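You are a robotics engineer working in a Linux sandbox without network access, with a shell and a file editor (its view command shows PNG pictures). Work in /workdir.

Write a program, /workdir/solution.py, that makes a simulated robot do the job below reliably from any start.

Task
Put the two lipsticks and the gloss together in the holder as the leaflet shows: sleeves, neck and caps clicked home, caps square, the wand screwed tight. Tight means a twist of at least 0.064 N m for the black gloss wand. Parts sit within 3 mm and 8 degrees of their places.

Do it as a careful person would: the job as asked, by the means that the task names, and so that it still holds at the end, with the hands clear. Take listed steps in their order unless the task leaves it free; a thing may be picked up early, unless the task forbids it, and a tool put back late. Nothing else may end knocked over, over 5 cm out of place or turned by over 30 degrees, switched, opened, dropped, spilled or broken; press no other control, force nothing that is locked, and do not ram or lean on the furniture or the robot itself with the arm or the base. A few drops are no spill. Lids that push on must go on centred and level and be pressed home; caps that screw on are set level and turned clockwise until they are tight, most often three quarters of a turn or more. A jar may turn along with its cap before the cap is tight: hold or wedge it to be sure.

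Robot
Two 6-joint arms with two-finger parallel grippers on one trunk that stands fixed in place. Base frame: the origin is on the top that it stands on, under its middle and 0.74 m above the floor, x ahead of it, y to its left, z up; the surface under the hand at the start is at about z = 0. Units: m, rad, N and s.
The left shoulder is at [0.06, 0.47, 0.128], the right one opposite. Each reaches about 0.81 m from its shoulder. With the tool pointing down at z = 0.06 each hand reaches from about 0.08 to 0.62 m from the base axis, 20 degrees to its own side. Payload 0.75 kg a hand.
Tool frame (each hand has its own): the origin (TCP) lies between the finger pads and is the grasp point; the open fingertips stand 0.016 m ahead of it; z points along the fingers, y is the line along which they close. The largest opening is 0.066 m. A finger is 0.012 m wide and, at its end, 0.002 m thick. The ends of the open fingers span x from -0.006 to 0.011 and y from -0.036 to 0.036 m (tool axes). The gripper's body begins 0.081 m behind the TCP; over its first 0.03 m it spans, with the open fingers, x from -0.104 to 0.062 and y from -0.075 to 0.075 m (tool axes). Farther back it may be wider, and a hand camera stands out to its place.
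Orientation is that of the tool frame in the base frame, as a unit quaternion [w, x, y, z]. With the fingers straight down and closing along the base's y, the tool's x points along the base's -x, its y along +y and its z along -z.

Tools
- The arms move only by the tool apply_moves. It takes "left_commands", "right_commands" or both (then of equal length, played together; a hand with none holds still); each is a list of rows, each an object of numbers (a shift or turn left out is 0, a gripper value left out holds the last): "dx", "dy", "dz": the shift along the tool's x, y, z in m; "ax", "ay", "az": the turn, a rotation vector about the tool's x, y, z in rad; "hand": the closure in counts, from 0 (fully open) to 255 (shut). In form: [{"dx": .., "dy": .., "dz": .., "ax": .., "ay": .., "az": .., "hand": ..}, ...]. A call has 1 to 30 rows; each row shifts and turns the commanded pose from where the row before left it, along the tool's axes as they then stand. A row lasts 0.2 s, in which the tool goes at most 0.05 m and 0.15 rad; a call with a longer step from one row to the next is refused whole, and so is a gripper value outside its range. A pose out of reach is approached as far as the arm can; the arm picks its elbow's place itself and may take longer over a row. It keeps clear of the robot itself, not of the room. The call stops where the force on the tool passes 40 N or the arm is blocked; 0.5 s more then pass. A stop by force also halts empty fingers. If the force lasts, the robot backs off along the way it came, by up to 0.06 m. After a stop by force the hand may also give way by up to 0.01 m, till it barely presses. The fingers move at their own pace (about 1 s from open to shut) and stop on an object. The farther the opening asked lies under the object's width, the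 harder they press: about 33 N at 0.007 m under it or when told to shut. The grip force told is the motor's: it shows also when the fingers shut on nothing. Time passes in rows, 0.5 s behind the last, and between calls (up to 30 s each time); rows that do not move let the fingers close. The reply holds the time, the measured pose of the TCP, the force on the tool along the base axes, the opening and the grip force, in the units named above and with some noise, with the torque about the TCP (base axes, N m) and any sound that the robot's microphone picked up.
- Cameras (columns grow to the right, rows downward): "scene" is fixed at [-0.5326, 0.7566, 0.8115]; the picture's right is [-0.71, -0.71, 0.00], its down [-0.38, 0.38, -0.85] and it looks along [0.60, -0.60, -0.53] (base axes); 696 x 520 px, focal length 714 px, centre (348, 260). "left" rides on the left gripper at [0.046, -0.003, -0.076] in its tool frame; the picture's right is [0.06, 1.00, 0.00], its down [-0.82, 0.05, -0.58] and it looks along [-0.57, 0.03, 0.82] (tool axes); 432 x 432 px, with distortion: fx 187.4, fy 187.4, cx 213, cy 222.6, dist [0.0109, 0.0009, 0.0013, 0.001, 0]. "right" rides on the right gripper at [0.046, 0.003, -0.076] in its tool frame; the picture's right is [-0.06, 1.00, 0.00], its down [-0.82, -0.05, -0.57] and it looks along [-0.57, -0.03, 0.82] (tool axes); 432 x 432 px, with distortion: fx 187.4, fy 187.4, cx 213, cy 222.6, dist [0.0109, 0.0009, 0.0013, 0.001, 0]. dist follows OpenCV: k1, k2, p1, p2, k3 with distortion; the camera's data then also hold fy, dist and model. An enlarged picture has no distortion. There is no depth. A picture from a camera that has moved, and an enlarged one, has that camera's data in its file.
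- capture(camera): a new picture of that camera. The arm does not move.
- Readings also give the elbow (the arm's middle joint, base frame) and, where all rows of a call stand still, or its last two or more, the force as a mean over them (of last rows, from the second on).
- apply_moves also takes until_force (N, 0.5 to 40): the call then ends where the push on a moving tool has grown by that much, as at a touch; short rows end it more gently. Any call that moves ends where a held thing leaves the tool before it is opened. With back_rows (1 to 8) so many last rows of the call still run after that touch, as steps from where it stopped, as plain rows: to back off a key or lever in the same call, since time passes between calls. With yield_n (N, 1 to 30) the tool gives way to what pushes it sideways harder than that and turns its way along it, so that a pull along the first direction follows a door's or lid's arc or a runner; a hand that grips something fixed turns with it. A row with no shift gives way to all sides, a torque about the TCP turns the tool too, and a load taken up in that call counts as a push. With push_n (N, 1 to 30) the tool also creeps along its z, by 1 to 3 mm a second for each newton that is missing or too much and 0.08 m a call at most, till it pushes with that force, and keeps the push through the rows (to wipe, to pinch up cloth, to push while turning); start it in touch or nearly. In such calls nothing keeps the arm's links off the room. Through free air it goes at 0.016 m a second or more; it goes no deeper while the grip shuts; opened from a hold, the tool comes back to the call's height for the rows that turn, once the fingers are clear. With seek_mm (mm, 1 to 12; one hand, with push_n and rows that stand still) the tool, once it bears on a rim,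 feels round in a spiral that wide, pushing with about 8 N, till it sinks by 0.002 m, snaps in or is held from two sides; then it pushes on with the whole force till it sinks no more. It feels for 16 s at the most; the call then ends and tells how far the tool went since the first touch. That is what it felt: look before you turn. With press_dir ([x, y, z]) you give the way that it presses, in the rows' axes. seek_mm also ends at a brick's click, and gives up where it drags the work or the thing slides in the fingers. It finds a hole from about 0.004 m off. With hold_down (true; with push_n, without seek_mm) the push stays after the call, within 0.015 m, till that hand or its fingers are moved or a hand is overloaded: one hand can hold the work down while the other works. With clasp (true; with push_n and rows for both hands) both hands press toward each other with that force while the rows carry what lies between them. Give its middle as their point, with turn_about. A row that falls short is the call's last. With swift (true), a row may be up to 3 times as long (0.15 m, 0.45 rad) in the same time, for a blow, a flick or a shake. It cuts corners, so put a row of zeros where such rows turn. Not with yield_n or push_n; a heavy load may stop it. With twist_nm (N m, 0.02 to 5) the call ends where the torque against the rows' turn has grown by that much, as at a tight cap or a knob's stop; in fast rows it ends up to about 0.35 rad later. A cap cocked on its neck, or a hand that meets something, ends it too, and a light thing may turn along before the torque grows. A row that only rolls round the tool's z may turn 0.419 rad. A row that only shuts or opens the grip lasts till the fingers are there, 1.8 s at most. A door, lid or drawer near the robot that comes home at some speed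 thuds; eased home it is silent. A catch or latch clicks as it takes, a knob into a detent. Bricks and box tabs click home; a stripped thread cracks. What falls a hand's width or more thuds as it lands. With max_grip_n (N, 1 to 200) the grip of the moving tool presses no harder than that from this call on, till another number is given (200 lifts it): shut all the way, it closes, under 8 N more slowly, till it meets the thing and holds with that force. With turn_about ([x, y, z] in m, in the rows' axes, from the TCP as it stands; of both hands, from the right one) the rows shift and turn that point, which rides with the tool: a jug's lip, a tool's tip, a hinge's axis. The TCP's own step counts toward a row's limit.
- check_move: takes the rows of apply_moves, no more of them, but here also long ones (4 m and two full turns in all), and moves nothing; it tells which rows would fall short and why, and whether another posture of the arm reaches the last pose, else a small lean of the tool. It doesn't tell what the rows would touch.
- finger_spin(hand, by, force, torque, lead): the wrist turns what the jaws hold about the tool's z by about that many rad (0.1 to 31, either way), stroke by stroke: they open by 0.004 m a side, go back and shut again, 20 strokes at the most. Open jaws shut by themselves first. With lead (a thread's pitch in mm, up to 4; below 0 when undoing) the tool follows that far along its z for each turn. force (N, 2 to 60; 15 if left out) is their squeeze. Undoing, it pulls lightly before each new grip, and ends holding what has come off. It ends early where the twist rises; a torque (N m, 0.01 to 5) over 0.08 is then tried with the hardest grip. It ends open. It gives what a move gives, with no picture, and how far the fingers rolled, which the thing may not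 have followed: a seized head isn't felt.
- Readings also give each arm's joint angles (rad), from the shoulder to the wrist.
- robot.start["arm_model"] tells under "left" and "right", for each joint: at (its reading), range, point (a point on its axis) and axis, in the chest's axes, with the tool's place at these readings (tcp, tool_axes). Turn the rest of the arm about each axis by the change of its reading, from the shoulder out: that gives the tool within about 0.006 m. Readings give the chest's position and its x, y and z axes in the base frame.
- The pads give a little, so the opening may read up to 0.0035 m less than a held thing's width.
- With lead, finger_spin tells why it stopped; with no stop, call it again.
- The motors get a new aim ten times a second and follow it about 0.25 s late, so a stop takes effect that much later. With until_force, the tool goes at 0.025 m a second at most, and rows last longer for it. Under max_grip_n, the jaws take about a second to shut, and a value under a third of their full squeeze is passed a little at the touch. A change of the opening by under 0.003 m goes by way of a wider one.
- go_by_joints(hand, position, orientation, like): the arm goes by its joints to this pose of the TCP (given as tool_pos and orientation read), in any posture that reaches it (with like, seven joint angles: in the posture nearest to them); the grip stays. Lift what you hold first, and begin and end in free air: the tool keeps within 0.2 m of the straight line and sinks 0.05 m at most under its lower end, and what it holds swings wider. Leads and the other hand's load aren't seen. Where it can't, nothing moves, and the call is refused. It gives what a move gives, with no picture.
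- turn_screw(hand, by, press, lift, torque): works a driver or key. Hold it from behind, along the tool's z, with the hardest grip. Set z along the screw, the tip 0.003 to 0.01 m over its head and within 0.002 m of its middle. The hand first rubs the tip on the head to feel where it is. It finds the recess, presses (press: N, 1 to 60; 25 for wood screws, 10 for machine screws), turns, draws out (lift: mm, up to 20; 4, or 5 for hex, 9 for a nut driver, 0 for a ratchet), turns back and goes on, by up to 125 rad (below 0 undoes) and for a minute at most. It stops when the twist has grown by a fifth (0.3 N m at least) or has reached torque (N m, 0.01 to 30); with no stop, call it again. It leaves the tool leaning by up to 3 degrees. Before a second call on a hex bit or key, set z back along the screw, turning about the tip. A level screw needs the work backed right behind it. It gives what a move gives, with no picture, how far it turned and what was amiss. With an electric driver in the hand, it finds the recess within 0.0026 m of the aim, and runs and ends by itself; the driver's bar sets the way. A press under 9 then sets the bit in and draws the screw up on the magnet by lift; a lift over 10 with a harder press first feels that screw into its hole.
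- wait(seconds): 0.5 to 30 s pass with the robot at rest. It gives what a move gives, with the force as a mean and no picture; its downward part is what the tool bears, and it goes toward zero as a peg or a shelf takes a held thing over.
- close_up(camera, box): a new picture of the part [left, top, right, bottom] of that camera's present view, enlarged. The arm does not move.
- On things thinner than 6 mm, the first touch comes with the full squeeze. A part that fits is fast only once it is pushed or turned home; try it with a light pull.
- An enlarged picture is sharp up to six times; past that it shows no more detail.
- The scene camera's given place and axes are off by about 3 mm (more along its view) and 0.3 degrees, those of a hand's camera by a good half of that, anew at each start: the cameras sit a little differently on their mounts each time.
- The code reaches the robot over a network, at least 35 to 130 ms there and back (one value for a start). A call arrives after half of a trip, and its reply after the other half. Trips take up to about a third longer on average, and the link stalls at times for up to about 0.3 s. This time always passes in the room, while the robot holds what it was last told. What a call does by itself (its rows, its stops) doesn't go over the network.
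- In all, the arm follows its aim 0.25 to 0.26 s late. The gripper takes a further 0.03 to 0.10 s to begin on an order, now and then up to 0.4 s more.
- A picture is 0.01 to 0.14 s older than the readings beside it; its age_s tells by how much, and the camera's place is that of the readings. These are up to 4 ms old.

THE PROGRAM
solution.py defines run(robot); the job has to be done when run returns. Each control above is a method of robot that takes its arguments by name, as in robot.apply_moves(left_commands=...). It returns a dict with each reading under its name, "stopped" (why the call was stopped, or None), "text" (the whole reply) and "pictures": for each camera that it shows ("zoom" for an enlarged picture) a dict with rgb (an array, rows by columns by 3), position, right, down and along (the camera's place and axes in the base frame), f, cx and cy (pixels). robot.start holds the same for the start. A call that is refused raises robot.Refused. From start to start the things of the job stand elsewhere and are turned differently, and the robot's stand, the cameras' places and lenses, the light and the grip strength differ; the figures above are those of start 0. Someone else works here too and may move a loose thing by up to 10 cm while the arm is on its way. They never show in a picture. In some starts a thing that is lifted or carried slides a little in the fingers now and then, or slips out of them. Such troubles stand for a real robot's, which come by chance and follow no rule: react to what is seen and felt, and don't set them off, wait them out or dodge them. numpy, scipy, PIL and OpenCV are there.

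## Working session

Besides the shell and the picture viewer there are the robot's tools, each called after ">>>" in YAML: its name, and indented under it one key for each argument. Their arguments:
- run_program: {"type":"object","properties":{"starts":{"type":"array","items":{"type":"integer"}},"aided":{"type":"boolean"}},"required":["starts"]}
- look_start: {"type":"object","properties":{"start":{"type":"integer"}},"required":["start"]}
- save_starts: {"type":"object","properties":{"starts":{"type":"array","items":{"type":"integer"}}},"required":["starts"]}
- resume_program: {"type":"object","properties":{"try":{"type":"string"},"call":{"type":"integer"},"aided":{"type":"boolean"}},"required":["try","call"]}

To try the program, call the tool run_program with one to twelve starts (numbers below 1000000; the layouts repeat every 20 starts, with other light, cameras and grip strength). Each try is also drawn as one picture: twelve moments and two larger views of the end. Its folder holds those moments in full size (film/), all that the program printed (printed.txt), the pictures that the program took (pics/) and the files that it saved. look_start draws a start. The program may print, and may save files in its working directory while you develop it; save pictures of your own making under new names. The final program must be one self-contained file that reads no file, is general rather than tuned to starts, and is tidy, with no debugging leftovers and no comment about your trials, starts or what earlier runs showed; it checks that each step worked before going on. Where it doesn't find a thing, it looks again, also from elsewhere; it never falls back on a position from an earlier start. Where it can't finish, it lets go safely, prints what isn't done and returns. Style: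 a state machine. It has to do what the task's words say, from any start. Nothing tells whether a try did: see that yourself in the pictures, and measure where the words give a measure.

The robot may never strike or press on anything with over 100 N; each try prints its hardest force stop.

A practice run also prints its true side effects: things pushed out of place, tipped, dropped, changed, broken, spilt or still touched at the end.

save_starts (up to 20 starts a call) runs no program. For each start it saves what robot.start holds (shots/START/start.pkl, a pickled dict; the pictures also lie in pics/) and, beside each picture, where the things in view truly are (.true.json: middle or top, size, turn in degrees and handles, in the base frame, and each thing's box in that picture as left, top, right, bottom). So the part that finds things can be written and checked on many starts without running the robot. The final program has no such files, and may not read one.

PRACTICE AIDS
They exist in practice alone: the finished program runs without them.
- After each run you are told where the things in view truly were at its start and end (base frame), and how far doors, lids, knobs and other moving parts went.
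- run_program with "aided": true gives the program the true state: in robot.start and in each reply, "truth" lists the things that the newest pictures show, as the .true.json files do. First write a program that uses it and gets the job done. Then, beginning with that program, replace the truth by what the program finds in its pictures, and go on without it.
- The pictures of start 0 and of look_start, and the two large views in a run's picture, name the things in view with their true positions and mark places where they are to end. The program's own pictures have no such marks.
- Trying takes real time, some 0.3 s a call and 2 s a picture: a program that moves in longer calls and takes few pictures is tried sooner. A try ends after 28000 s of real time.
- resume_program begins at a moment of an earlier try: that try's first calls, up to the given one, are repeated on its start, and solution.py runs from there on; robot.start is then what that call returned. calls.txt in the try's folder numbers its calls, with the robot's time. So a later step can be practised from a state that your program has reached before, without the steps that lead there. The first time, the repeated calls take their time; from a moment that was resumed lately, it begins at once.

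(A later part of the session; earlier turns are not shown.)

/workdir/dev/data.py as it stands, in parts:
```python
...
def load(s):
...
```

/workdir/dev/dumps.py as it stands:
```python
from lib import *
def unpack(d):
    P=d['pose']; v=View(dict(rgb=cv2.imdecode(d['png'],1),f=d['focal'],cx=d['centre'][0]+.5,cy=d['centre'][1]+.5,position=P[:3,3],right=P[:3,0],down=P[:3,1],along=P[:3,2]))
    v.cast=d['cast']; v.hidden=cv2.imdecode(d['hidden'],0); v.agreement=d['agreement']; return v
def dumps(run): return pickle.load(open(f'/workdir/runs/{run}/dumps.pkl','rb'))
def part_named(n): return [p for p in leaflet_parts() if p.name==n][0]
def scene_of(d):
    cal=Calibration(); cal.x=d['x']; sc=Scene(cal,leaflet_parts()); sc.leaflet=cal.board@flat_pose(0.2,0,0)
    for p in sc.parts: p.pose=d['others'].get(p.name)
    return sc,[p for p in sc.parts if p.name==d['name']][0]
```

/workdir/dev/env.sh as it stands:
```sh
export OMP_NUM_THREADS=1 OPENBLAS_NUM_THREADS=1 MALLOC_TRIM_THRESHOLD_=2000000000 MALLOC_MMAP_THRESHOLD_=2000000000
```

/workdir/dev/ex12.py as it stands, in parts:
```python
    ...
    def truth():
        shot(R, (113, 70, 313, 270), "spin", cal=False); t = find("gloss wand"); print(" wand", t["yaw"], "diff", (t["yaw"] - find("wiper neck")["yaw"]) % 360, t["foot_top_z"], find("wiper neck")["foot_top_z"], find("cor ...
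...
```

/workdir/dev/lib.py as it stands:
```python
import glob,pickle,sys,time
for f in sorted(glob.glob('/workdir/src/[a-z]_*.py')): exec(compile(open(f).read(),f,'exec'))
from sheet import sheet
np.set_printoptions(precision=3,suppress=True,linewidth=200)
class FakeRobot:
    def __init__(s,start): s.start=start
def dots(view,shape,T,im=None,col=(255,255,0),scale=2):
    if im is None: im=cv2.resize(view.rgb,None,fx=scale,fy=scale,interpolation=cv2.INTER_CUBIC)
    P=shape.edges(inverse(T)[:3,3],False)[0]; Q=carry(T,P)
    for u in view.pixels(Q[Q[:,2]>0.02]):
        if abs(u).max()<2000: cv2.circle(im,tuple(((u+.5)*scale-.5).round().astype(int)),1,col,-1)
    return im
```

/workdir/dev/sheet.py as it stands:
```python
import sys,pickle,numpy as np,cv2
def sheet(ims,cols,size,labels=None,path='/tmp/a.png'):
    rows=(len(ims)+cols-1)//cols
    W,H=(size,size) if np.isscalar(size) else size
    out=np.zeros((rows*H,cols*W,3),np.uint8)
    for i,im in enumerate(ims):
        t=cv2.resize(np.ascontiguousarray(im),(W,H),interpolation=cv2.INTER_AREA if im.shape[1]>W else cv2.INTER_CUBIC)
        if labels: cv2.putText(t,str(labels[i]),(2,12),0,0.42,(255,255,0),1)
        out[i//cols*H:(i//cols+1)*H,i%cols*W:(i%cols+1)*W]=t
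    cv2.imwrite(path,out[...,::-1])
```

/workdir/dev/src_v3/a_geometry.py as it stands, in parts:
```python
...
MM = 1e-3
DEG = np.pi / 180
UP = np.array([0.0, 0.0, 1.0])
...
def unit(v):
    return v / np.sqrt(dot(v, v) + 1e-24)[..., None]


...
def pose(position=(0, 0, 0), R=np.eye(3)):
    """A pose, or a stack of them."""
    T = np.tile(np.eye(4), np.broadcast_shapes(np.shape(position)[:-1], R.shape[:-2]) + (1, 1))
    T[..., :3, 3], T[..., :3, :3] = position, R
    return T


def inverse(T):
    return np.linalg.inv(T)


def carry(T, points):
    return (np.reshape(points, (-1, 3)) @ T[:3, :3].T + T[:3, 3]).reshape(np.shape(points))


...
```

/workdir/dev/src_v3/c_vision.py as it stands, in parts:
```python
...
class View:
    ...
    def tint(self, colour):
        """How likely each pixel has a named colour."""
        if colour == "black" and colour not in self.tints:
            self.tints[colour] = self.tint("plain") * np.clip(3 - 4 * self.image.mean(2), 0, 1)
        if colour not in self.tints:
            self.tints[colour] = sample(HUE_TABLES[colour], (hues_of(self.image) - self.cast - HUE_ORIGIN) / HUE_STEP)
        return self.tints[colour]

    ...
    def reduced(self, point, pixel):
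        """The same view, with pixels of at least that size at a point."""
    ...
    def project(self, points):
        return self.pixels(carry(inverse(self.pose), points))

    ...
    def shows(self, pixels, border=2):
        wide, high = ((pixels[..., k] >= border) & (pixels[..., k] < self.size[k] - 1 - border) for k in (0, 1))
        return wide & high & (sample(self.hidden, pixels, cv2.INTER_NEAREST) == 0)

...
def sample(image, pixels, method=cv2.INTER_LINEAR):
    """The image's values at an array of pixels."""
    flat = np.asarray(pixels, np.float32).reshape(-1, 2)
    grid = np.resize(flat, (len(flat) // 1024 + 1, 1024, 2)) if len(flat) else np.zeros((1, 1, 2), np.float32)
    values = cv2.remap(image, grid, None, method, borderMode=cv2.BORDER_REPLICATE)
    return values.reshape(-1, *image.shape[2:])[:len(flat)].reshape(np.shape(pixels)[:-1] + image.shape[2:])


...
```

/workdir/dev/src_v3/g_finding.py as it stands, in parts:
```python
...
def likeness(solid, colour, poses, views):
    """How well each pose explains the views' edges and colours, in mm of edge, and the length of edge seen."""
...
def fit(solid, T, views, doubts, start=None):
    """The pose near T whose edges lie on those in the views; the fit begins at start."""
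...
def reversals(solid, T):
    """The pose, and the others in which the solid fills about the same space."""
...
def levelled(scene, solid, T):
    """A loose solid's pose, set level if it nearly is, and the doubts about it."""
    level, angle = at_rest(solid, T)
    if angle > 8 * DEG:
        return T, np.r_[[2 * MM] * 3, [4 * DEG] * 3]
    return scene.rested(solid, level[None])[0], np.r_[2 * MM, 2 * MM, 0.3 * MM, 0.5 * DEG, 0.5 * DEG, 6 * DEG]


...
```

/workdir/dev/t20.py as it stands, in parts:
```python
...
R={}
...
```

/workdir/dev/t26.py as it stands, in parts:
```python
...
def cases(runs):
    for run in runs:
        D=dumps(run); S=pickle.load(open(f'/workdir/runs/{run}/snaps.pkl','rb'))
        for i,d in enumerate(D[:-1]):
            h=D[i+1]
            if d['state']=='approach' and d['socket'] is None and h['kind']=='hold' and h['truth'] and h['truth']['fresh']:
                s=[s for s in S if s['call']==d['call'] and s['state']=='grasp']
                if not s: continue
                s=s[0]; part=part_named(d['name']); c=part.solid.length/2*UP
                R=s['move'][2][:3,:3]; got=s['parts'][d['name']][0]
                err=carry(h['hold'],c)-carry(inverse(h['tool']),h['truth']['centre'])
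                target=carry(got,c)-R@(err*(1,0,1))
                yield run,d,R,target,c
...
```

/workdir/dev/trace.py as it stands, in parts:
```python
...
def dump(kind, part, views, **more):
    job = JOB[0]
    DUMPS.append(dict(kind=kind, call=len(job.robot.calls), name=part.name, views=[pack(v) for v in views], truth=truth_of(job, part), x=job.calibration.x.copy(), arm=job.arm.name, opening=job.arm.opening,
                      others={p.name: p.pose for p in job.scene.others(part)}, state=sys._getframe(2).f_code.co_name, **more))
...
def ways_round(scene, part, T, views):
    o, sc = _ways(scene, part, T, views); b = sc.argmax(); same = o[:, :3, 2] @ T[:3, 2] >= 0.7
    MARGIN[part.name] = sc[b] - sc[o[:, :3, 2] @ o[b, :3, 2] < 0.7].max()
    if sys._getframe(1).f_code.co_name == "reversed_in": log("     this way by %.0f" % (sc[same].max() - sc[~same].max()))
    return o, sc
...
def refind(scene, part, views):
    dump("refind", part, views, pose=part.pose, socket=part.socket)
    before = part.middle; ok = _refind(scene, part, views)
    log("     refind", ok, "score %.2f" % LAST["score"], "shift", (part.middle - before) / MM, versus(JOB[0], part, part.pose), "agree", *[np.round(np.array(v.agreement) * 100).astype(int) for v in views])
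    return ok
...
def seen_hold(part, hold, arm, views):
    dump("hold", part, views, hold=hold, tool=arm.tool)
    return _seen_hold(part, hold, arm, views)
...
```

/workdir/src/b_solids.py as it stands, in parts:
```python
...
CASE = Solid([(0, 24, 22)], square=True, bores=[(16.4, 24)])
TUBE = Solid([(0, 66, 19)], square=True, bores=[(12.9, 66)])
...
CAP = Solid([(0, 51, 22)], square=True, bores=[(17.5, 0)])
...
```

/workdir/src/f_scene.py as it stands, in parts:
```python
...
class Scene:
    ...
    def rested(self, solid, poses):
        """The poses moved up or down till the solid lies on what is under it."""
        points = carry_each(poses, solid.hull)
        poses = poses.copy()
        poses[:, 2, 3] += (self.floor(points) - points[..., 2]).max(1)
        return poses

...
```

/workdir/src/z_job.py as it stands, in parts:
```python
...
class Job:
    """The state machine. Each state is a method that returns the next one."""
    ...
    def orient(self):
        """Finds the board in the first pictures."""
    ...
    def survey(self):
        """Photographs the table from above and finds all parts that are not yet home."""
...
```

```bash
cd /workdir && grep -v "travel" runs/042_start415/trace.txt | cut -c1-200 | head -100
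```

```text
[0 t0] orient garnet case
[3 t9] survey garnet case
     garnet case [445.9 -53.6  11.2] tilt 90 | true tilt 90 err [ 0.2 -0.2  0.2] margin 51  
     petal case [380.7 293.4  12.4] tilt 0 | true tilt 0 err [0.2 0.2 0.4] yaw err 1 true 24.0 margin 97  
     gloss tube [ 265.  -343.8   33.2] tilt 0 | true tilt 0 err [0.4 0.7 0.2] yaw err 1 true 23.0 margin 87  
     gold sleeve [148.1  79.1  24.8] tilt 0 | true tilt 0 err [0.3 0.3 0.8] margin 154  
     silver sleeve [442.9  77.8  24.8] tilt 0 | true tilt 0 err [-0.   0.1  0.8] margin 96  
     garnet bullet [ 358.2 -301.9    6.3] tilt 90 | true tilt 90 err [-0.1  0.   0.3] margin 21 rival 
     petal bullet [ 402.4 -140.5   26.2] tilt 0 | true tilt 0 err [0.1 0.1 0.2] margin 29  
     garnet cap [194.1  54.3  33.8] tilt 0 | true tilt 0 err [ 0.1  0.2 -0.2] yaw err 0 true -39.0 margin 29  
     petal cap [133.2 219.2  26. ] tilt 0 | true tilt 0 err [0.2 0.5 0. ] yaw err 2 true -2.0 margin 47  
     wiper neck [ 421.1 -355.1    8.7] tilt 105 | true tilt 105 err [0.4 0.4 0.7] margin 37  
     gloss wand [ 380.  -223.8   59.9] tilt 0 | true tilt 0 err [ 0.2 -0.1 -0.1] margin 0  socket
     leaflet [169.  -0.   0.] board [298.5  -9.3   6.4 288.7  -9.3   6.6] cpu 71
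[47 t64] choose garnet case
     pick left c0.7 pad [443.2 -52.3  11.9] hd -25 tilt 45 roll 0 op 34 cpu 1
[47 t64] approach garnet case
     refind False score 0.21 shift [-1.  -0.2  0.2] [444.9 -53.8  11.5] tilt 90 | true tilt 90 err [-0.7 -0.4  0.5] agree [20  0 65]
[55 t114] survey garnet case
     garnet case [445.8 -53.7  11.2] tilt 90 | true tilt 90 err [ 0.1 -0.3  0.2] margin 46  
     petal case [380.7 293.4  12.3] tilt 0 | true tilt 0 err [0.2 0.2 0.3] yaw err 1 true 24.0 margin 100  
     gloss tube [ 264.9 -343.9   33.4] tilt 0 | true tilt 0 err [0.4 0.7 0.4] yaw err 1 true 23.0 margin 94  
     gold sleeve [148.1  79.   24.8] tilt 0 | true tilt 0 err [0.3 0.3 0.8] margin 160  
     silver sleeve [442.8  77.7  24.7] tilt 0 | true tilt 0 err [0.  0.1 0.7] margin 99  
     garnet bullet [ 358.1 -302.     6.3] tilt 90 | true tilt 90 err [-0.1 -0.   0.3] margin 23 rival 
     petal bullet [ 402.4 -140.6   26.2] tilt 0 | true tilt 0 err [0.2 0.1 0.2] margin 31  
     garnet cap [194.1  54.2  33.8] tilt 0 | true tilt 0 err [ 0.2  0.2 -0.2] yaw err 0 true -39.0 margin 30  
     petal cap [133.1 219.3  26.2] tilt 0 | true tilt 0 err [0.2 0.6 0.2] yaw err 1 true -2.0 margin 39  
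     wiper neck [ 421.1 -355.3    8.7] tilt 105 | true tilt 105 err [0.5 0.3 0.7] margin 27 rival 
     gloss wand [ 380.  -223.9   60.1] tilt 0 | true tilt 0 err [ 0.3 -0.1  0.1] margin 0  socket
     leaflet [169.1  -0.1   0. ] board [298.4  -9.3   6.3 288.6  -9.4   6.5] cpu 50
[100 t172] choose garnet case
     pick left c0.7 pad [443.1 -52.5  11.8] hd -25 tilt 45 roll 0 op 34 cpu 2
[100 t172] approach garnet case
     refind False score 0.21 shift [-0.8  0.1  0.2] [445.  -53.6  11.4] tilt 90 | true tilt 90 err [-0.7 -0.1  0.4] agree [20  0 70]
[108 t222] survey garnet case
     garnet case [445.7 -53.7  11.2] tilt 90 | true tilt 90 err [ 0.1 -0.3  0.2] margin 49  
     petal case [380.7 293.4  12.2] tilt 0 | true tilt 0 err [0.2 0.2 0.2] yaw err 1 true 24.0 margin 98  
     gloss tube [ 264.8 -343.8   33.5] tilt 0 | true tilt 0 err [0.3 0.7 0.5] yaw err 2 true 23.0 margin 90  
     gold sleeve [148.1  79.   24.8] tilt 0 | true tilt 0 err [0.3 0.2 0.8] margin 151  
     silver sleeve [442.8  77.7  24.5] tilt 0 | true tilt 0 err [0.  0.1 0.5] margin 104  
     garnet bullet [ 358.1 -302.1    6.2] tilt 90 | true tilt 90 err [-0.  -0.1  0.2] margin 15 rival 
     petal bullet [ 402.3 -140.6   26.2] tilt 0 | true tilt 0 err [0.1 0.1 0.2] margin 31  
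     garnet cap [194.1  54.1  33.8] tilt 0 | true tilt 0 err [ 0.2  0.1 -0.2] yaw err 1 true -39.0 margin 42  
     petal cap [133.  219.2  26.2] tilt 0 | true tilt 0 err [0.1 0.6 0.2] yaw err 2 true -2.0 margin 47  
     wiper neck [ 421.  -355.1    8.7] tilt 105 | true tilt 105 err [0.5 0.4 0.7] margin 27 rival 
     gloss wand [ 380.  -223.9   59.9] tilt 0 | true tilt 0 err [ 0.3 -0.1 -0.1] margin 0  socket
     leaflet [169.   0.   0.] board [298.3  -9.3   6.3 288.6  -9.4   6.6] cpu 51
[153 t280] choose garnet case
     pick left c0.7 pad [443.  -52.4  11.8] hd -25 tilt 45 roll 0 op 34 cpu 2
[153 t280] approach garnet case
     refind False score 0.23 shift [-0.7  0.1  0.2] [445.  -53.6  11.4] tilt 90 | true tilt 90 err [-0.6 -0.2  0.4] agree [20  0 25]
[161 t329] survey garnet case
     garnet case [445.7 -53.7  11.2] tilt 90 | true tilt 90 err [ 0.1 -0.3  0.2] margin 44  
     petal case [380.7 293.4  12.2] tilt 0 | true tilt 0 err [0.2 0.2 0.2] yaw err 1 true 24.0 margin 94  
     gloss tube [ 264.9 -343.9   33.4] tilt 0 | true tilt 0 err [0.4 0.7 0.4] yaw err 1 true 23.0 margin 90  
     gold sleeve [148.1  79.   24.8] tilt 0 | true tilt 0 err [0.3 0.3 0.8] margin 152  
     silver sleeve [442.8  77.7  24.6] tilt 0 | true tilt 0 err [-0.   0.1  0.6] margin 101  
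     garnet bullet [ 358.2 -302.1    6.1] tilt 90 | true tilt 90 err [-0.  -0.1  0.1] margin 22 rival 
     petal bullet [ 402.3 -140.6   26.3] tilt 0 | true tilt 0 err [0.1 0.1 0.3] margin 30  
     garnet cap [194.   54.1  33.8] tilt 0 | true tilt 0 err [ 0.1  0.1 -0.2] yaw err -0 true -39.0 margin 31  
     petal cap [133.  219.1  26. ] tilt 0 | true tilt 0 err [0.1 0.4 0. ] yaw err 2 true -2.0 margin 48  
     wiper neck [ 421.1 -355.2    8.7] tilt 105 | true tilt 105 err [0.5 0.3 0.7] margin 24 rival 
     gloss wand [ 380.  -223.8   59.9] tilt 0 | true tilt 0 err [ 0.3 -0.  -0.1] margin 0  socket
     leaflet [169.  -0.   0.] board [298.4  -9.3   6.4 288.6  -9.4   6.7] cpu 43
[206 t387] choose garnet case
     pick left c0.7 pad [443.  -52.5  11.9] hd -25 tilt 45 roll 0 op 34 cpu 1
[206 t387] approach garnet case
     refind False score 0.23 shift [-0.8  0.2  0.3] [445.  -53.5  11.5] tilt 90 | true tilt 90 err [-0.7 -0.1  0.5] agree [20  0 45]
[214 t436] survey garnet case
     garnet case [445.8 -53.7  11.2] tilt 90 | true tilt 90 err [ 0.1 -0.3  0.2] margin 46  
     petal case [380.7 293.5  12.2] tilt 0 | true tilt 0 err [0.3 0.3 0.2] yaw err 1 true 24.0 margin 96  
     gloss tube [ 264.9 -343.8   33.3] tilt 0 | true tilt 0 err [0.4 0.7 0.3] yaw err 2 true 23.0 margin 86  
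     gold sleeve [148.1  79.   24.9] tilt 0 | true tilt 0 err [0.3 0.3 0.9] margin 145  
     silver sleeve [442.9  77.7  24.5] tilt 0 | true tilt 0 err [0.  0.1 0.5] margin 98  
     garnet bullet [ 358.1 -301.8    6.5] tilt 90 | true tilt 90 err [-0.2  0.2  0.5] margin 15 rival 
     petal bullet [ 402.3 -140.6   26.3] tilt 0 | true tilt 0 err [0.1 0.1 0.3] margin 30  
     garnet cap [194.   54.2  33.9] tilt 0 | true tilt 0 err [ 0.1  0.2 -0.1] yaw err 0 true -39.0 margin 31  
     petal cap [133.  219.1  26.2] tilt 0 | true tilt 0 err [0.1 0.5 0.2] yaw err 2 true -2.0 margin 39  
     wiper neck [ 420.9 -355.     8.9] tilt 105 | true tilt 105 err [0.4 0.5 0.9] margin 31  
     gloss wand [ 380.  -223.8   60. ] tilt 0 | true tilt 0 err [ 0.3 -0.  -0. ] margin 0  socket
     leaflet [169.  -0.   0.] board [298.4  -9.3   6.4 288.6  -9.4   6.7] cpu 41
[259 t493] choose garnet case
     pick left c0.7 pad [443.1 -52.5  11.9] hd -25 tilt 45 roll 0 op 34 cpu 2
[259 t493] approach garnet case
     refind False score 0.22 shift [-0.3 -0.2  0.5] [445.5 -53.9  11.7] tilt 90 | true tilt 90 err [-0.2 -0.5  0.7] agree [20  0 60]
[267 t542] survey garnet case
     garnet case [445.7 -53.8  11.3] tilt 90 | true tilt 90 err [ 0.1 -0.4  0.3] margin 47  
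     petal case [380.6 293.5  12.3] tilt 0 | true tilt 0 err [0.2 0.2 0.3] yaw err 1 true 24.0 margin 93  
     gloss tube [ 264.8 -343.8   33.4] tilt 0 | true tilt 0 err [0.3 0.8 0.4] yaw err 2 true 23.0 margin 94  
     gold sleeve [148.1  78.9  24.9] tilt 0 | true tilt 0 err [0.3 0.2 0.9] margin 144  
     silver sleeve [442.8  77.7  24.5] tilt 0 | true tilt 0 err [0.  0.1 0.5] margin 103  
     garnet bullet [ 358.1 -302.1    6.2] tilt 90 | true tilt 90 err [-0.1 -0.1  0.2] margin 20 rival 
     petal bullet [ 402.3 -140.5   26.2] tilt 0 | true tilt 0 err [0.1 0.1 0.2] margin 31  
     garnet cap [194.   54.1  33.9] tilt 0 | true tilt 0 err [ 0.1  0.1 -0.1] yaw err -0 true -39.0 margin 29  
     petal cap [133.  219.3  26.1] tilt 0 | true tilt 0 err [0.1 0.7 0.1] yaw err 1 true -2.0 margin 41  
     wiper neck [ 421.  -355.     8.8] tilt 105 | true tilt 105 err [0.4 0.5 0.8] margin 28 rival 
     gloss wand [ 380.  -223.8   59.9] tilt 0 | true tilt 0 err [ 0.3 -0.  -0.1] margin 0  socket
     leaflet [169.  -0.   0.] board [298.4  -9.3   6.4 288.6  -9.4   6.7] cpu 44
[312 t600] choose garnet case
```

```bash
cd /workdir/dev && . ./env.sh && cat > t29.py <<'E'
from dumps import *
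ims=[];L=[]
for a in sys.argv[1:]:
  run,calls=a.split(':'); calls=[int(c) for c in calls.split(',')]
  run=glob.glob(f'../runs/{run[:3]}_start{run[4:]}')[0].split('/')[-1]
  for d in dumps(run):
    if d['call'] in calls:
        sc,part=scene_of(d); views=[unpack(v) for v in d['views']]
        if d['kind']=='refind':
            part.pose=d['pose']; part.socket=d['socket']; ok=refind(sc,part,views); T=part.pose
        else:
            class A: tool=d['tool']; opening=d['opening']
            T=d['tool']@seen_hold(part,d['hold'],A,views)
        for v in views:
            im=dots(v,part.solid,inverse(v.pose)@T,scale=1); ims.append(im); L.append(f"{run[-3:]} {d['call']} {d['state']} {d['name']}")
            t=(v.tint(part.colour)*255*(1-0.5*v.hidden)).astype(np.uint8); ims.append(np.dstack([t]*3)); L.append('%.0f/%.0f'%tuple(np.ravel(likeness(part.solid,part.colour,T[None],[v]))))
sheet(ims,4,330,L)
E
grep -n "refind" ../runs/042_start418/trace.txt | head -3; python3 t29.py 042/415:55 042/418:50,51,52,53,54,55; cd ..; grep -h "refind" runs/03[5-8]*/trace.txt runs/042*/trace.txt | awk '{print $4, $2, ($0 ~ /<<</)}' | sort -n | uniq -c | head -40
```

```text
32:     refind True score 0.58 shift [ 0.3  3.2 14.6] [305.5 242.7  34.9] tilt 0 | true tilt 0 err [ 0.2  3.2 14.9] <<< yaw err 0 true -8.0 agree [74  0 76]
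46:     refind True score 0.62 shift [ -0.3  -3.1 -14.5] [305.1 239.6  20.4] tilt 0 | true tilt 0 err [-0.1 -0.1  0.4] yaw err 0 true -8.0 agree [85  0 51]
65:     refind True score 0.55 shift [ 0.3 -0.2 -0.1] [288.1  44.5  29.9] tilt 0 | true tilt 0 err [ 0.3 -0.2 -0.1] yaw err 1 true 0.0 agree [  0  89 100] [86 85  0]
      1 -0.18 False 1
      1 -0.17 False 1
      3 -0.16 False 1
      3 -0.14 False 1
      3 -0.13 False 1
      2 -0.10 False 1
      1 -0.09 False 1
      1 -0.08 False 1
      2 -0.07 False 1
      1 -0.06 False 1
      1 -0.03 False 1
      1 -0.02 False 1
      1 -0.01 False 1
      1 0.00 False 1
      1 0.03 False 1
      1 0.06 False 1
      1 0.07 False 1
      1 0.08 False 1
      1 0.09 False 0
      2 0.10 False 0
      1 0.10 False 1
      1 0.11 False 1
      1 0.12 False 1
      2 0.13 False 0
      1 0.15 False 0
      1 0.16 False 1
      1 0.20 False 0
      3 0.20 False 1
      2 0.21 False 0
      5 0.22 False 0
      1 0.22 False 1
      2 0.22 True 1
      3 0.23 False 0
      2 0.23 True 1
      1 0.24 False 1
      1 0.25 False 1
      1 0.25 True 1
      1 0.26 True 1
      4 0.27 True 0
      2 0.27 True 1
```

View /tmp/a.png

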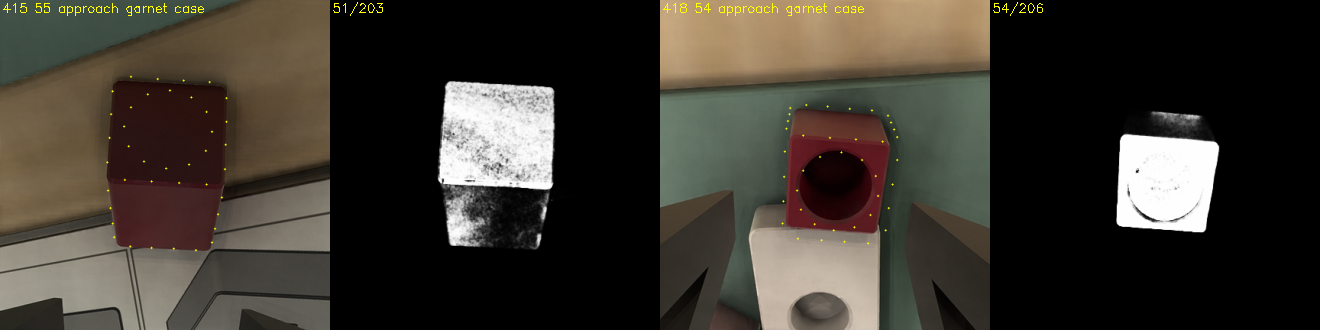

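```bash
cd /workdir/dev && grep -l "class Replay" *.py; grep -n -A25 "class Replay" $(grep -l "class Replay" *.py | head -1) | head -60; ls ../runs/042_start415/pics | head -8; ls ../runs/042_start415/pics | wc -l; cat ../runs/042_start415/pics/$(ls ../runs/042_start415/pics | grep json | sed -n 12p) | head -30
```

```text
000_left.json
000_left.png
000_right.json
000_right.png
000_scene.json
000_scene.png
004_zoom.json
004_zoom.png
768
{"position": [0.2451, 0.1657, 0.2997], "right": [0.9929, 0.1184, 0.0019], "down": [0.0809, -0.6903, 0.7189], "along": [0.0865, -0.7137, -0.6951], "f": 359.0, "cx": 403.1, "cy": 421.3, "age_s": 0.038}
```

```bash
cd /workdir/dev && grep -l "Replay\|calls.pkl" *.py; sed -n 1,12p ../runs/042_start415/calls.txt | cut -c1-150; ls ../runs/042_start415/pics | grep png | head -14 | tr '\n' ' '; cat > replay.py <<'E'
# replays a try's calls offline (only as far as the program makes the same kinds of call)
from lib import *
import os
class Replay:
    class Refused(Exception): pass
    def __init__(s,run):
        s.dir=glob.glob(f'/workdir/runs/{run[:3]}_start{run[4:]}')[0]; C=pickle.load(open(s.dir+'/calls.pkl','rb')); s.start,s.calls,s.k=C['start'],C['calls'],0
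        s.pics=sorted(glob.glob(s.dir+'/pics/*_zoom.png')); s.truth={t['name']:t for t in s.start.get('truth',[])}
    def __getattr__(s,name):
        def call(**kw):
            while s.calls[s.k][0]!=name: s.k+=1
            r=s.calls[s.k][2]; s.k+=1
            for t in r.get('truth') or []: s.truth[t['name']]=t
            if name=='close_up':
                n=sum(c[0]=='close_up' for c in s.calls[:s.k])-1
                r=dict(r,pictures=dict(zoom=dict(r['pictures']['zoom'],rgb=cv2.imread(s.pics[n])[...,::-1].copy())))
            return r
        return call
def surveyed(run):
    job=Job(Replay(run)); job.orient(); job.visits[job.survey]+=1; job.survey(); return job
E
cat > t30.py <<'E'
from replay import *
job=surveyed(sys.argv[1]); ims=[];L=[]
for name in sys.argv[2:]:
    p=[p for p in job.scene.parts if p.name==name][0]
    o,sc=ways_round(job.scene,p,p.pose,p.views); print(np.c_[o[:,:3,2],sc].round(2),p.certainty)
    for v in p.views:
        im=dots(v,p.solid,inverse(v.pose)@p.pose,scale=4); c=(v.project(p.middle)*4).astype(int); h=int((0.012+p.solid.length/2)*v.focal*4/np.linalg.norm(p.middle-v.pose[:3,3]))
        im=cv2.copyMakeBorder(im,400,400,400,400,0); c+=400
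        ims.append(im[c[1]-h:c[1]+h,c[0]-h:c[0]+h]); L.append(str(ways_round(job.scene,p,p.pose,[v])[1].round(0).astype(int)))
sheet(ims,3,330,L)
E
. ./env.sh; python3 t30.py 042/415 "garnet case"
```

```text
calls.py
j1.py
mkthaw.py
notes.py
strokes.py
thaw.py
trace.py
1 8.3 s apply_moves
2 9.3 s apply_moves
3 9.3 s close_up
4 11.5 s apply_moves
5 11.6 s close_up
6 11.9 s close_up
7 12.2 s close_up
8 14.0 s apply_moves
9 14.1 s close_up
10 14.4 s close_up
11 14.7 s close_up
12 19.1 s apply_moves
000_left.png 000_right.png 000_scene.png 004_zoom.png 006_zoom.png 007_zoom.png 008_zoom.png 011_zoom.png 012_zoom.png 013_zoom.png 015_zoom.png 017_zoom.png 018_zoom.png 020_zoom.png [[ -0.91   0.42  -0.   435.63]
 [  0.91  -0.42   0.   385.39]
 [  0.44   0.9    0.   302.06]
 [  0.     0.    -1.   327.98]
 [ -0.45  -0.89   0.   345.24]
 [ -0.     0.     1.   254.41]] 50.54200377723993
```

View /tmp/a.png

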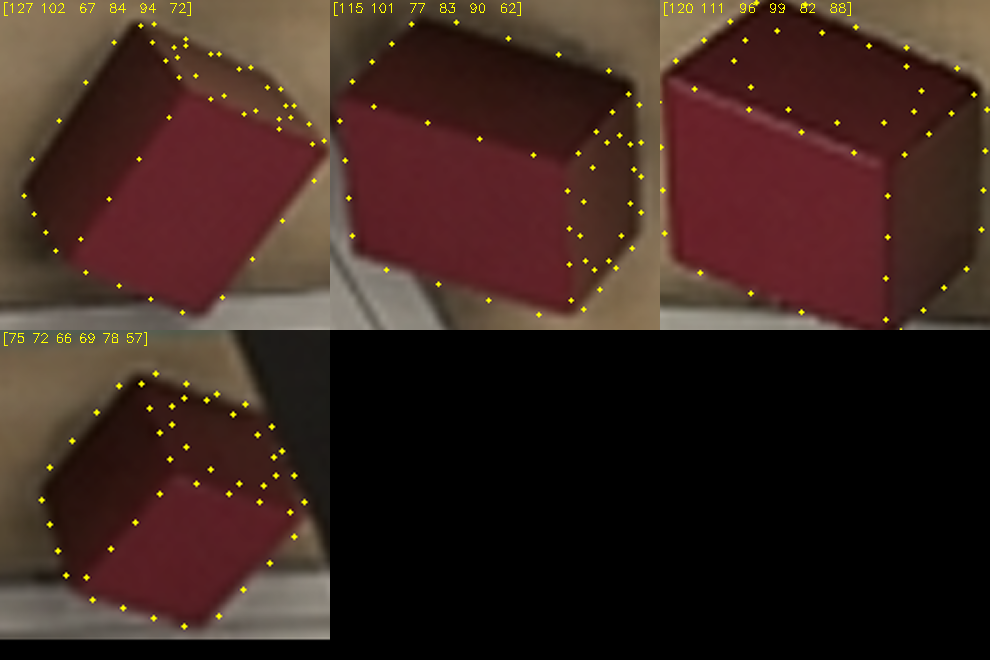

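```bash
cd /workdir && for r in runs/*; do n=$(ls $r/pics 2>/dev/null | wc -l); [ $n -gt 60 ] && [ -f $r/calls.pkl ] && echo -n "${r:5}:$n "; done; echo; ls data | head -20; du -sh runs data; df -h /workdir | tail -1; python3 - <<'E'
import pickle
C=pickle.load(open('runs/042_start415/calls.pkl','rb'))
print([t for t in C['start']['truth'] if 'garnet' in t['name']])
import cv2; print(cv2.imread('runs/042_start415/pics/007_zoom.png').shape)
E
```

```text
026_start220:438 026_start221:358 026_start222:332 026_start223:430 026_start227:864 026_start232:364 028_start222:100 029_start222:72 030_start222:184 031_start222:64 035_start241:504 036_start242:874 036_start248:662 036_start249:730 036_start250:816 037_start251:130 037_start253:130 037_start262:130 037_start268:130 037_start269:130 037_start270:130 038_start300:294 038_start301:296 038_start306:458 038_start307:426 038_start312:362 038_start316:346 042_start403:374 042_start404:294 042_start405:292 042_start414:322 042_start415:768 042_start418:304 
200.pkl
201.pkl
202.pkl
203.pkl
204.pkl
205.pkl
206.pkl
207.pkl
208.pkl
209.pkl
210.pkl
211.pkl
212.pkl
213.pkl
214.pkl
215.pkl
216.pkl
217.pkl
218.pkl
219.pkl
3.1G	runs
215M	data
/dev/vda        252G  5.1G   77G   7% /
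[{'name': 'garnet lipstick case', 'centre': [0.447, -0.055, 0.011], 'size': [0.022, 0.022, 0.024], 'yaw': 66.0, 'tilt': 90, 'foot_top_z': [0.0, 0.022]}, {'name': 'garnet lipstick bullet', 'centre': [0.358, -0.303, 0.006], 'size': [0.012, 0.012, 0.036], 'yaw': 180.0, 'tilt': 90, 'foot_top_z': [-0.002, 0.014]}, {'name': 'garnet lipstick cap', 'centre': [0.196, 0.054, 0.034], 'size': [0.022, 0.022, 0.051], 'yaw': -129.0, 'tilt': 0, 'foot_top_z': [0.008, 0.059]}]
(432, 432, 3)
```

```bash
cd /workdir/dev && cat data.py | head -40; cat > mkways.py <<'E'
# collects every call of place_part in the first survey, and the near views, into ../data/ways_RUN.pkl
from replay import *
from dumps import unpack,dumps
import lib
def packed(v): return dict(png=cv2.imencode(".png", v.rgb)[1], focal=v.focal, centre=v.centre, pose=v.pose.copy(), cast=v.cast, hidden=cv2.imencode(".png", v.hidden)[1], agreement=None)
for run in sys.argv[1:]:
    job=surveyed(run); out=[]; R=job.robot; name=R.dir.split('/')[-1]
    S=pickle.load(open(R.dir+'/snaps.pkl','rb')); D=dumps(name)
    for p in job.scene.parts[:-1]:
        if p.pose is None: print(run,p.name,'NONE'); continue
        t=[t for n,t in {**R.truth,**{t['name']:t for t in R.start['truth']}}.items() if all(w in n for w in p.name.split())][0]
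        g=[s for s in S if s['state']=='grasp' and s['todo'][0]==p.name]; b=[s for s in S if s['state']=='bring' and s['todo'][0]==p.name]
        near=[d for d in D if d['name']==p.name and d['kind']=='refind' and d['socket'] is None and (not b or d['call']<b[0]['call'])][:4]
        out.append(dict(run=run,name=p.name,pose=p.pose,views=[packed(v) for v in p.views],truth=t,x=job.calibration.x.copy(),others={},grasped=g[0]['parts'][p.name][0] if g else None,near=[(d['state'],d['views'][0],d['pose']) for d in near]))
    pickle.dump(out,open(f'../data/ways_{run.replace("/","_")}.pkl','wb')); print(run,len(out),flush=True)
E
. ./env.sh; (python3 mkways.py 038/300 038/301 038/306 038/307 038/312 038/316 026/220 026/221 026/223 026/227 026/232 & python3 mkways.py 042/403 042/404 042/405 042/414 042/415 042/418 035/241 036/242 036/248 036/249 036/250; wait) > /tmp/o1 2>&1; cat /tmp/o1
```

```text
from lib import *
import os
def replay(path, verbose=False):
    """replays the calibration; returns cal, arms, survey views, close views, truth (calibrated frame)"""
    D=pickle.load(open(path,'rb')); st=D['start']
    cal=Calibration(); arms={h:Arm(FakeRobot(st),h,cal,[]) for h in('left','right')}
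    views=[View(st['pictures'][c]) for c in('left','right','scene')]
    for a,v in zip(arms.values(),views): v.hide_fingers(a.mount,a.opening,3*MM)
    cal.place_board(find_board(views))
    for a,v in zip(arms.values(),views): a.place_view(v)
    out=[]
    for l in D['log']:
        if l['tag']=='scene': continue
        v=View(dict(l['pic'],rgb=cv2.imdecode(l['pic']['rgb'],1))); v.tag=l['tag']; a=arms[l['arm']]; a.opening=l['opening']; v.arm=l['arm']
        a.place_view(v); v.board=cal.board; v.opening=a.opening; v.cam=a.camera_in_tool; out.append(v)
        if verbose: print(l['arm'],v.tag,np.array(v.agreement),cal.x[:3]*1000)
    for v in out: v.pose=cal.board@inverse(v.board)@v.pose
    T={k:dict(t) for k,t in D['truth'].items()}
    b=T['green work board']; M=cal.board@inverse(flat_pose(*b['centre'][:2],(b['yaw']+90)*DEG))
    for t in T.values(): t['centre']=carry(M,t['centre']); t['yaw']=None if t.get('yaw') is None else t['yaw']+np.arctan2(M[1,0],M[0,0])/DEG
    return dict(x=cal.x,P=cal.covariance,truth=T,views=[dict(rgb=v.rgb,f=v.focal,c=v.centre,pose=v.pose,tag=v.tag,arm=v.arm,opening=v.opening,cam=v.cam,agreement=v.agreement) for v in out])
def load(s):
    c=f'/tmp/cache_{s}.pkl'
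    if not os.path.exists(c): pickle.dump(replay(f'/workdir/data/{s}.pkl'),open(c,'wb'))
    D=pickle.load(open(c,'rb')); cal=Calibration(); cal.x=D['x']; cal.covariance=D['P']; survey,close=[],[]
    for d in D['views']:
        P=d['pose']; v=View(dict(rgb=d['rgb'],f=d['f'],cx=d['c'][0]+.5,cy=d['c'][1]+.5,position=P[:3,3],right=P[:3,0],down=P[:3,1],along=P[:3,2]))
        v.tag=d['tag']; v.arm=d['arm']; v.agreement=d['agreement']; v.hide_fingers(d['cam'],d['opening'],0.5*MM); v.tool=v.pose@inverse(d['cam']); v.cam=d['cam']; v.opening=d['opening']; cal.balance(v,cal.greens[v.arm])
        (survey if 'survey' in v.tag else close).append(v)
    return cal,survey,close,D['truth']
def crop(v,p,half,size=160,rgb=None):
    u=v.project(np.array(p)); r=half*v.focal/carry(inverse(v.pose),p)[2]
    A=np.array([[2*r/size,0,u[0]-r],[0,2*r/size,u[1]-r]])
    return cv2.warpAffine(v.rgb if rgb is None else rgb,A,(size,size),flags=cv2.INTER_CUBIC|cv2.WARP_INVERSE_MAP)
STARTS=list(range(200,220))
038/300 10
042/403 10
038/301 10
042/404 10
038/306 10
042/405 10
038/307 10
042/414 10
038/312 10
042/415 10
038/316 garnet cap NONE
038/316 9
042/418 10
Traceback (most recent call last):
  File "/workdir/dev/mkways.py", line 8, in <module>
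    S=pickle.load(open(R.dir+'/snaps.pkl','rb')); D=dumps(name)
                  ~~~~^^^^^^^^^^^^^^^^^^^^^^^^^
FileNotFoundError: [Errno 2] No such file or directory: '/workdir/runs/026_start220/snaps.pkl'
Traceback (most recent call last):
  File "/workdir/dev/mkways.py", line 8, in <module>
    S=pickle.load(open(R.dir+'/snaps.pkl','rb')); D=dumps(name)
                  ~~~~^^^^^^^^^^^^^^^^^^^^^^^^^
FileNotFoundError: [Errno 2] No such file or directory: '/workdir/runs/035_start241/snaps.pkl'
```

```bash
cd /workdir/dev && grep -n "garnet cap" ../runs/038_start316/trace.txt | head -5 | cut -c1-200; sed -i "s|S=pickle.load(open(R.dir+'/snaps.pkl','rb')); D=dumps(name)|S=pickle.load(open(R.dir+'/snaps.pkl','rb')) if os.path.exists(R.dir+'/snaps.pkl') else []; D=dumps(name) if S else []|" mkways.py; . ./env.sh; (python3 mkways.py 026/220 026/221 026/223 026/227 026/232 & python3 mkways.py 035/241 036/242 036/248 036/249 036/250; wait) > /tmp/o1 2>&1; cat /tmp/o1
cat > t31.py <<'E'
from dumps import *
for f in sorted(glob.glob('../data/ways_*.pkl'),key=lambda f:int(f[-7:-4])%20):
    for d in pickle.load(open(f,'rb')):
        if d['truth']['tilt']>10: print(d['run'],int(d['run'][-3:])%20,d['name'],d['truth']['tilt'],d['truth']['yaw'],d['pose'][:3,2].round(2),None if d['grasped'] is None else d['grasped'][:3,2].round(2),[n[0][0] for n in d['near']])
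E
python3 t31.py
```

```text
22:     garnet cap NONE | true tilt 0 at [ 242.6 -122.4   34. ] margin 0  
240:[242 t290] choose garnet cap
241:[242 t290] survey garnet cap
253:     garnet cap [ 242.9 -122.2   33.6] tilt 0 | true tilt 0 err [-0.   0.1 -0.4] yaw err -0 true 44.0 margin 21  
258:[288 t345] choose garnet cap
026/220 10
035/241 10
026/221 10
036/242 10
026/223 10
036/248 10
026/227 10
036/249 10
026/232 10
036/250 10
026/220 0 garnet bullet 90 90.0 [ 1.   -0.02  0.  ] None []
038/300 0 garnet bullet 90 90.0 [ 1.   -0.02  0.  ] [ 1.   -0.02 -0.  ] ['a']
035/241 1 gloss tube 90 12.0 [-0.98 -0.2   0.  ] None []
035/241 1 silver sleeve 90 -90.0 [-1.    0.02  0.  ] None []
026/221 1 gloss tube 90 12.0 [-0.98 -0.19  0.  ] None []
026/221 1 silver sleeve 90 -90.0 [-1.    0.01  0.  ] None []
038/301 1 gloss tube 90 12.0 [-0.98 -0.2  -0.  ] [-0.98 -0.2  -0.  ] ['i', 'i', 'a', 'a']
038/301 1 silver sleeve 90 -90.0 [-1.    0.02  0.  ] [-1.    0.01 -0.  ] ['a']
042/403 3 garnet case 31 151.0 [-0.45  0.24  0.86] [-0.57  0.25  0.78] ['a']
042/403 3 gloss tube 90 -179.0 [-0.02  1.   -0.  ] [ 0.02 -1.    0.  ] ['i', 'i', 'i', 'a']
042/403 3 petal bullet 90 90.0 [-1.  0.  0.] [-1.    0.01 -0.  ] ['i', 'a']
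026/223 3 garnet case 31 151.0 [-0.44  0.25  0.86] None []
026/223 3 gloss tube 90 -179.0 [-0.02  1.   -0.  ] None []
026/223 3 petal bullet 90 90.0 [-1.    0.01 -0.  ] None []
042/404 4 petal case 90 -9.0 [-0.17 -0.99  0.  ] [0.16 0.99 0.  ] ['i', 'i', 'a']
042/405 5 garnet cap 90 15.0 [ 0.26 -0.97 -0.  ] [-0.26  0.97 -0.  ] ['i', 'i', 'i', 'a']
038/306 6 wiper neck 105 59.0 [ 0.41 -0.88 -0.26] [ 0.41 -0.91 -0.  ] ['i', 'i', 'a']
026/227 7 petal case 90 -30.0 [-0.5  -0.87 -0.  ] None []
026/227 7 garnet cap 90 91.0 [ 1.    0.01 -0.  ] None []
038/307 7 petal case 90 -30.0 [-0.5  -0.87 -0.  ] [ 0.51  0.86 -0.  ] ['i', 'i', 'i', 'a']
038/307 7 garnet cap 90 91.0 [ 1.    0.01 -0.  ] [1.   0.01 0.  ] ['i', 'i', 'i', 'a']
026/232 12 garnet case 90 -66.0 [-0.91 -0.41 -0.  ] None []
026/232 12 silver sleeve 90 90.0 [-1. -0.  0.] None []
038/312 12 garnet case 90 -66.0 [-0.9  -0.43 -0.  ] [-0.9  -0.43  0.  ] ['i', 'a', 'i', 'a']
038/312 12 silver sleeve 90 90.0 [-1.   -0.01  0.  ] [-1. -0.  0.] ['a', 'a']
042/414 14 gloss tube 90 -75.0 [-0.99  0.14 -0.  ] [-0.99  0.12 -0.  ] ['i', 'i', 'i', 'a']
042/414 14 petal cap 77 90.0 [ 0.97 -0.    0.24] [0.97 0.01 0.25] ['a']
042/415 15 garnet case 90 66.0 [-0.91  0.42 -0.  ] [-0.41 -0.85 -0.33] ['a', 'a', 'a', 'a']
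042/415 15 garnet bullet 90 180.0 [ 0. -1. -0.] None []
042/415 15 wiper neck 105 129.0 [-0.96 -0.13 -0.26] None []
038/316 16 wiper neck 105 -143.0 [ 0.9  -0.36 -0.26] [ 0.9  -0.36 -0.26] ['a']
042/418 18 petal case 23 -87.0 [-0.37 -0.    0.93] [-0.37 -0.02  0.93] ['a']
```

```bash
cd /workdir/dev && cat > t32.py <<'E'
# per-option, per-view features for the way-round decision of the bored parts
from dumps import *
TRUE={(1,'gloss tube'):(-.98,-.2,0),(3,'gloss tube'):(0,-1,0),(4,'petal case'):(.16,.99,0),(5,'garnet cap'):(-.26,.97,0),(7,'petal case'):(.5,.87,0),(7,'garnet cap'):(1,0,0),(12,'garnet case'):(-.9,-.43,0),(14,'gloss tube'):(-.99,.13,0),(14,'petal cap'):(.97,0,.24),(15,'garnet case'):(.91,-.42,0),(3,'garnet case'):(-.45,.24,.86),(18,'petal case'):(-.37,0,.93)}
rows=[]
for f in sorted(glob.glob('../data/ways_*.pkl'))[int(sys.argv[1])::2]:
    for d in pickle.load(open(f,'rb')):
        sc,part=scene_of(d); s=part.solid
        if not s.square: continue
        z=np.array(TRUE[int(d['run'][-3:])%20,d['name']] if d['truth']['tilt']>10 else UP)
        groups=[('survey',[unpack(v) for v in d['views']],d['pose'])]+[(st,[unpack(v)],P) for st,v,P in d['near']]
        for kind,views,T in groups:
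            if kind!='survey':
                part.pose=T; refind(sc,part,views); T=part.pose
                if np.linalg.norm(part.middle-carry(d['pose'],s.middle))>9*MM: continue
            starts=[levelled(sc,s,o) for o in sc.rested(s,reversals(s,T))]
            options=np.array([fit(s,st,views,db) for st,db in starts]); k=(options[:,:3,2]@z).argmax()
            own=[np.array([fit(s,o,[v],np.r_[[0.7*MM]*3,[DEG]*3]) for o in options]) for v in views]
            rows.append(dict(run=d['run'],name=d['name'],kind=kind,k=k,own=own,views=d['views'] if kind=='survey' else [n[1] for n in d['near'] if n[1]['pose'] is views[0].pose or np.allclose(n[1]['pose'],views[0].pose)][:1],tilt=d['truth']['tilt']))
pickle.dump(rows,open(f'../data/opt_{sys.argv[1]}.pkl','wb')); print(len(rows))
E
. ./env.sh; python3 t32.py 0 & python3 t32.py 1; wait
cat > t33.py <<'E'
from dumps import *
rows=pickle.load(open('../data/opt_0.pkl','rb'))+pickle.load(open('../data/opt_1.pkl','rb'))
BORE={CASE:(16.4,24),TUBE:(12.9,66),CAP:(17.5,0)}
def plain(s):
    p=copy.copy(s); p.rows=s.rows[s.rows[:,13]<2]; return p
ims={0:[],1:[]}; F=[]
for i,r in enumerate(rows):
    part=part_named(r['name']); s=part.solid; w,z=np.array(BORE[s])*MM; r['f']=[]
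    for pv,own in zip(r['views'],r['own']):
        v=unpack(pv); red=v.reduced(own[0][:3,3],0.55*MM); full=likeness(s,part.colour,own,[red])[0]; base=likeness(plain(s),part.colour,own,[red])[0]; f=[]
        for k,T in enumerate(own):
            c=carry(T,z*UP); n=T[:3,2]*(1 if z else -1); cos=unit(v.pose[:3,3]-c)@n
            g=np.linspace(-1,1,33)*s.width/2; X,Y=np.meshgrid(g,g); px=v.project(carry(T,np.stack([X,Y,0*X+z],-1)))
            face=sample(v.image,px) if cos>0.05 else None
            f.append(dict(full=full[k],base=base[k],cos=cos,face=face,shown=v.shows(px),size=np.linalg.norm(v.pose[:3,3]-c)/v.focal,w=w/s.width))
        r['f'].append(f)
    del r['views']
pickle.dump(rows,open('../data/faces.pkl','wb'))
E
python3 t33.py; cat > t34.py <<'E'
from dumps import *
rows=pickle.load(open('../data/faces.pkl','rb')); rng=np.random.default_rng(0); ims=[];L=[]
for truth in (1,0):
    c=[(f['cos'],f,r) for r in rows for fs in r['f'] for k,f in enumerate(fs) if (k==r['k'])==truth and f['cos']>0.2 and f['shown'].mean()>.8 and (r['tilt']>10 or rng.random()<0.25)]
    c=sorted([c[i] for i in rng.permutation(len(c))[:70]],key=lambda a:a[0]); c+=c[-1:]*(70-len(c))
    for cos,f,r in c: ims.append((f['face']*128*1.3).clip(0,255).astype(np.uint8)); L.append('%.2f %.0f'%(cos,f['full']-f['base']))
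sheet(ims,14,90,L)
E
python3 t34.py
```

```text
96
91
```

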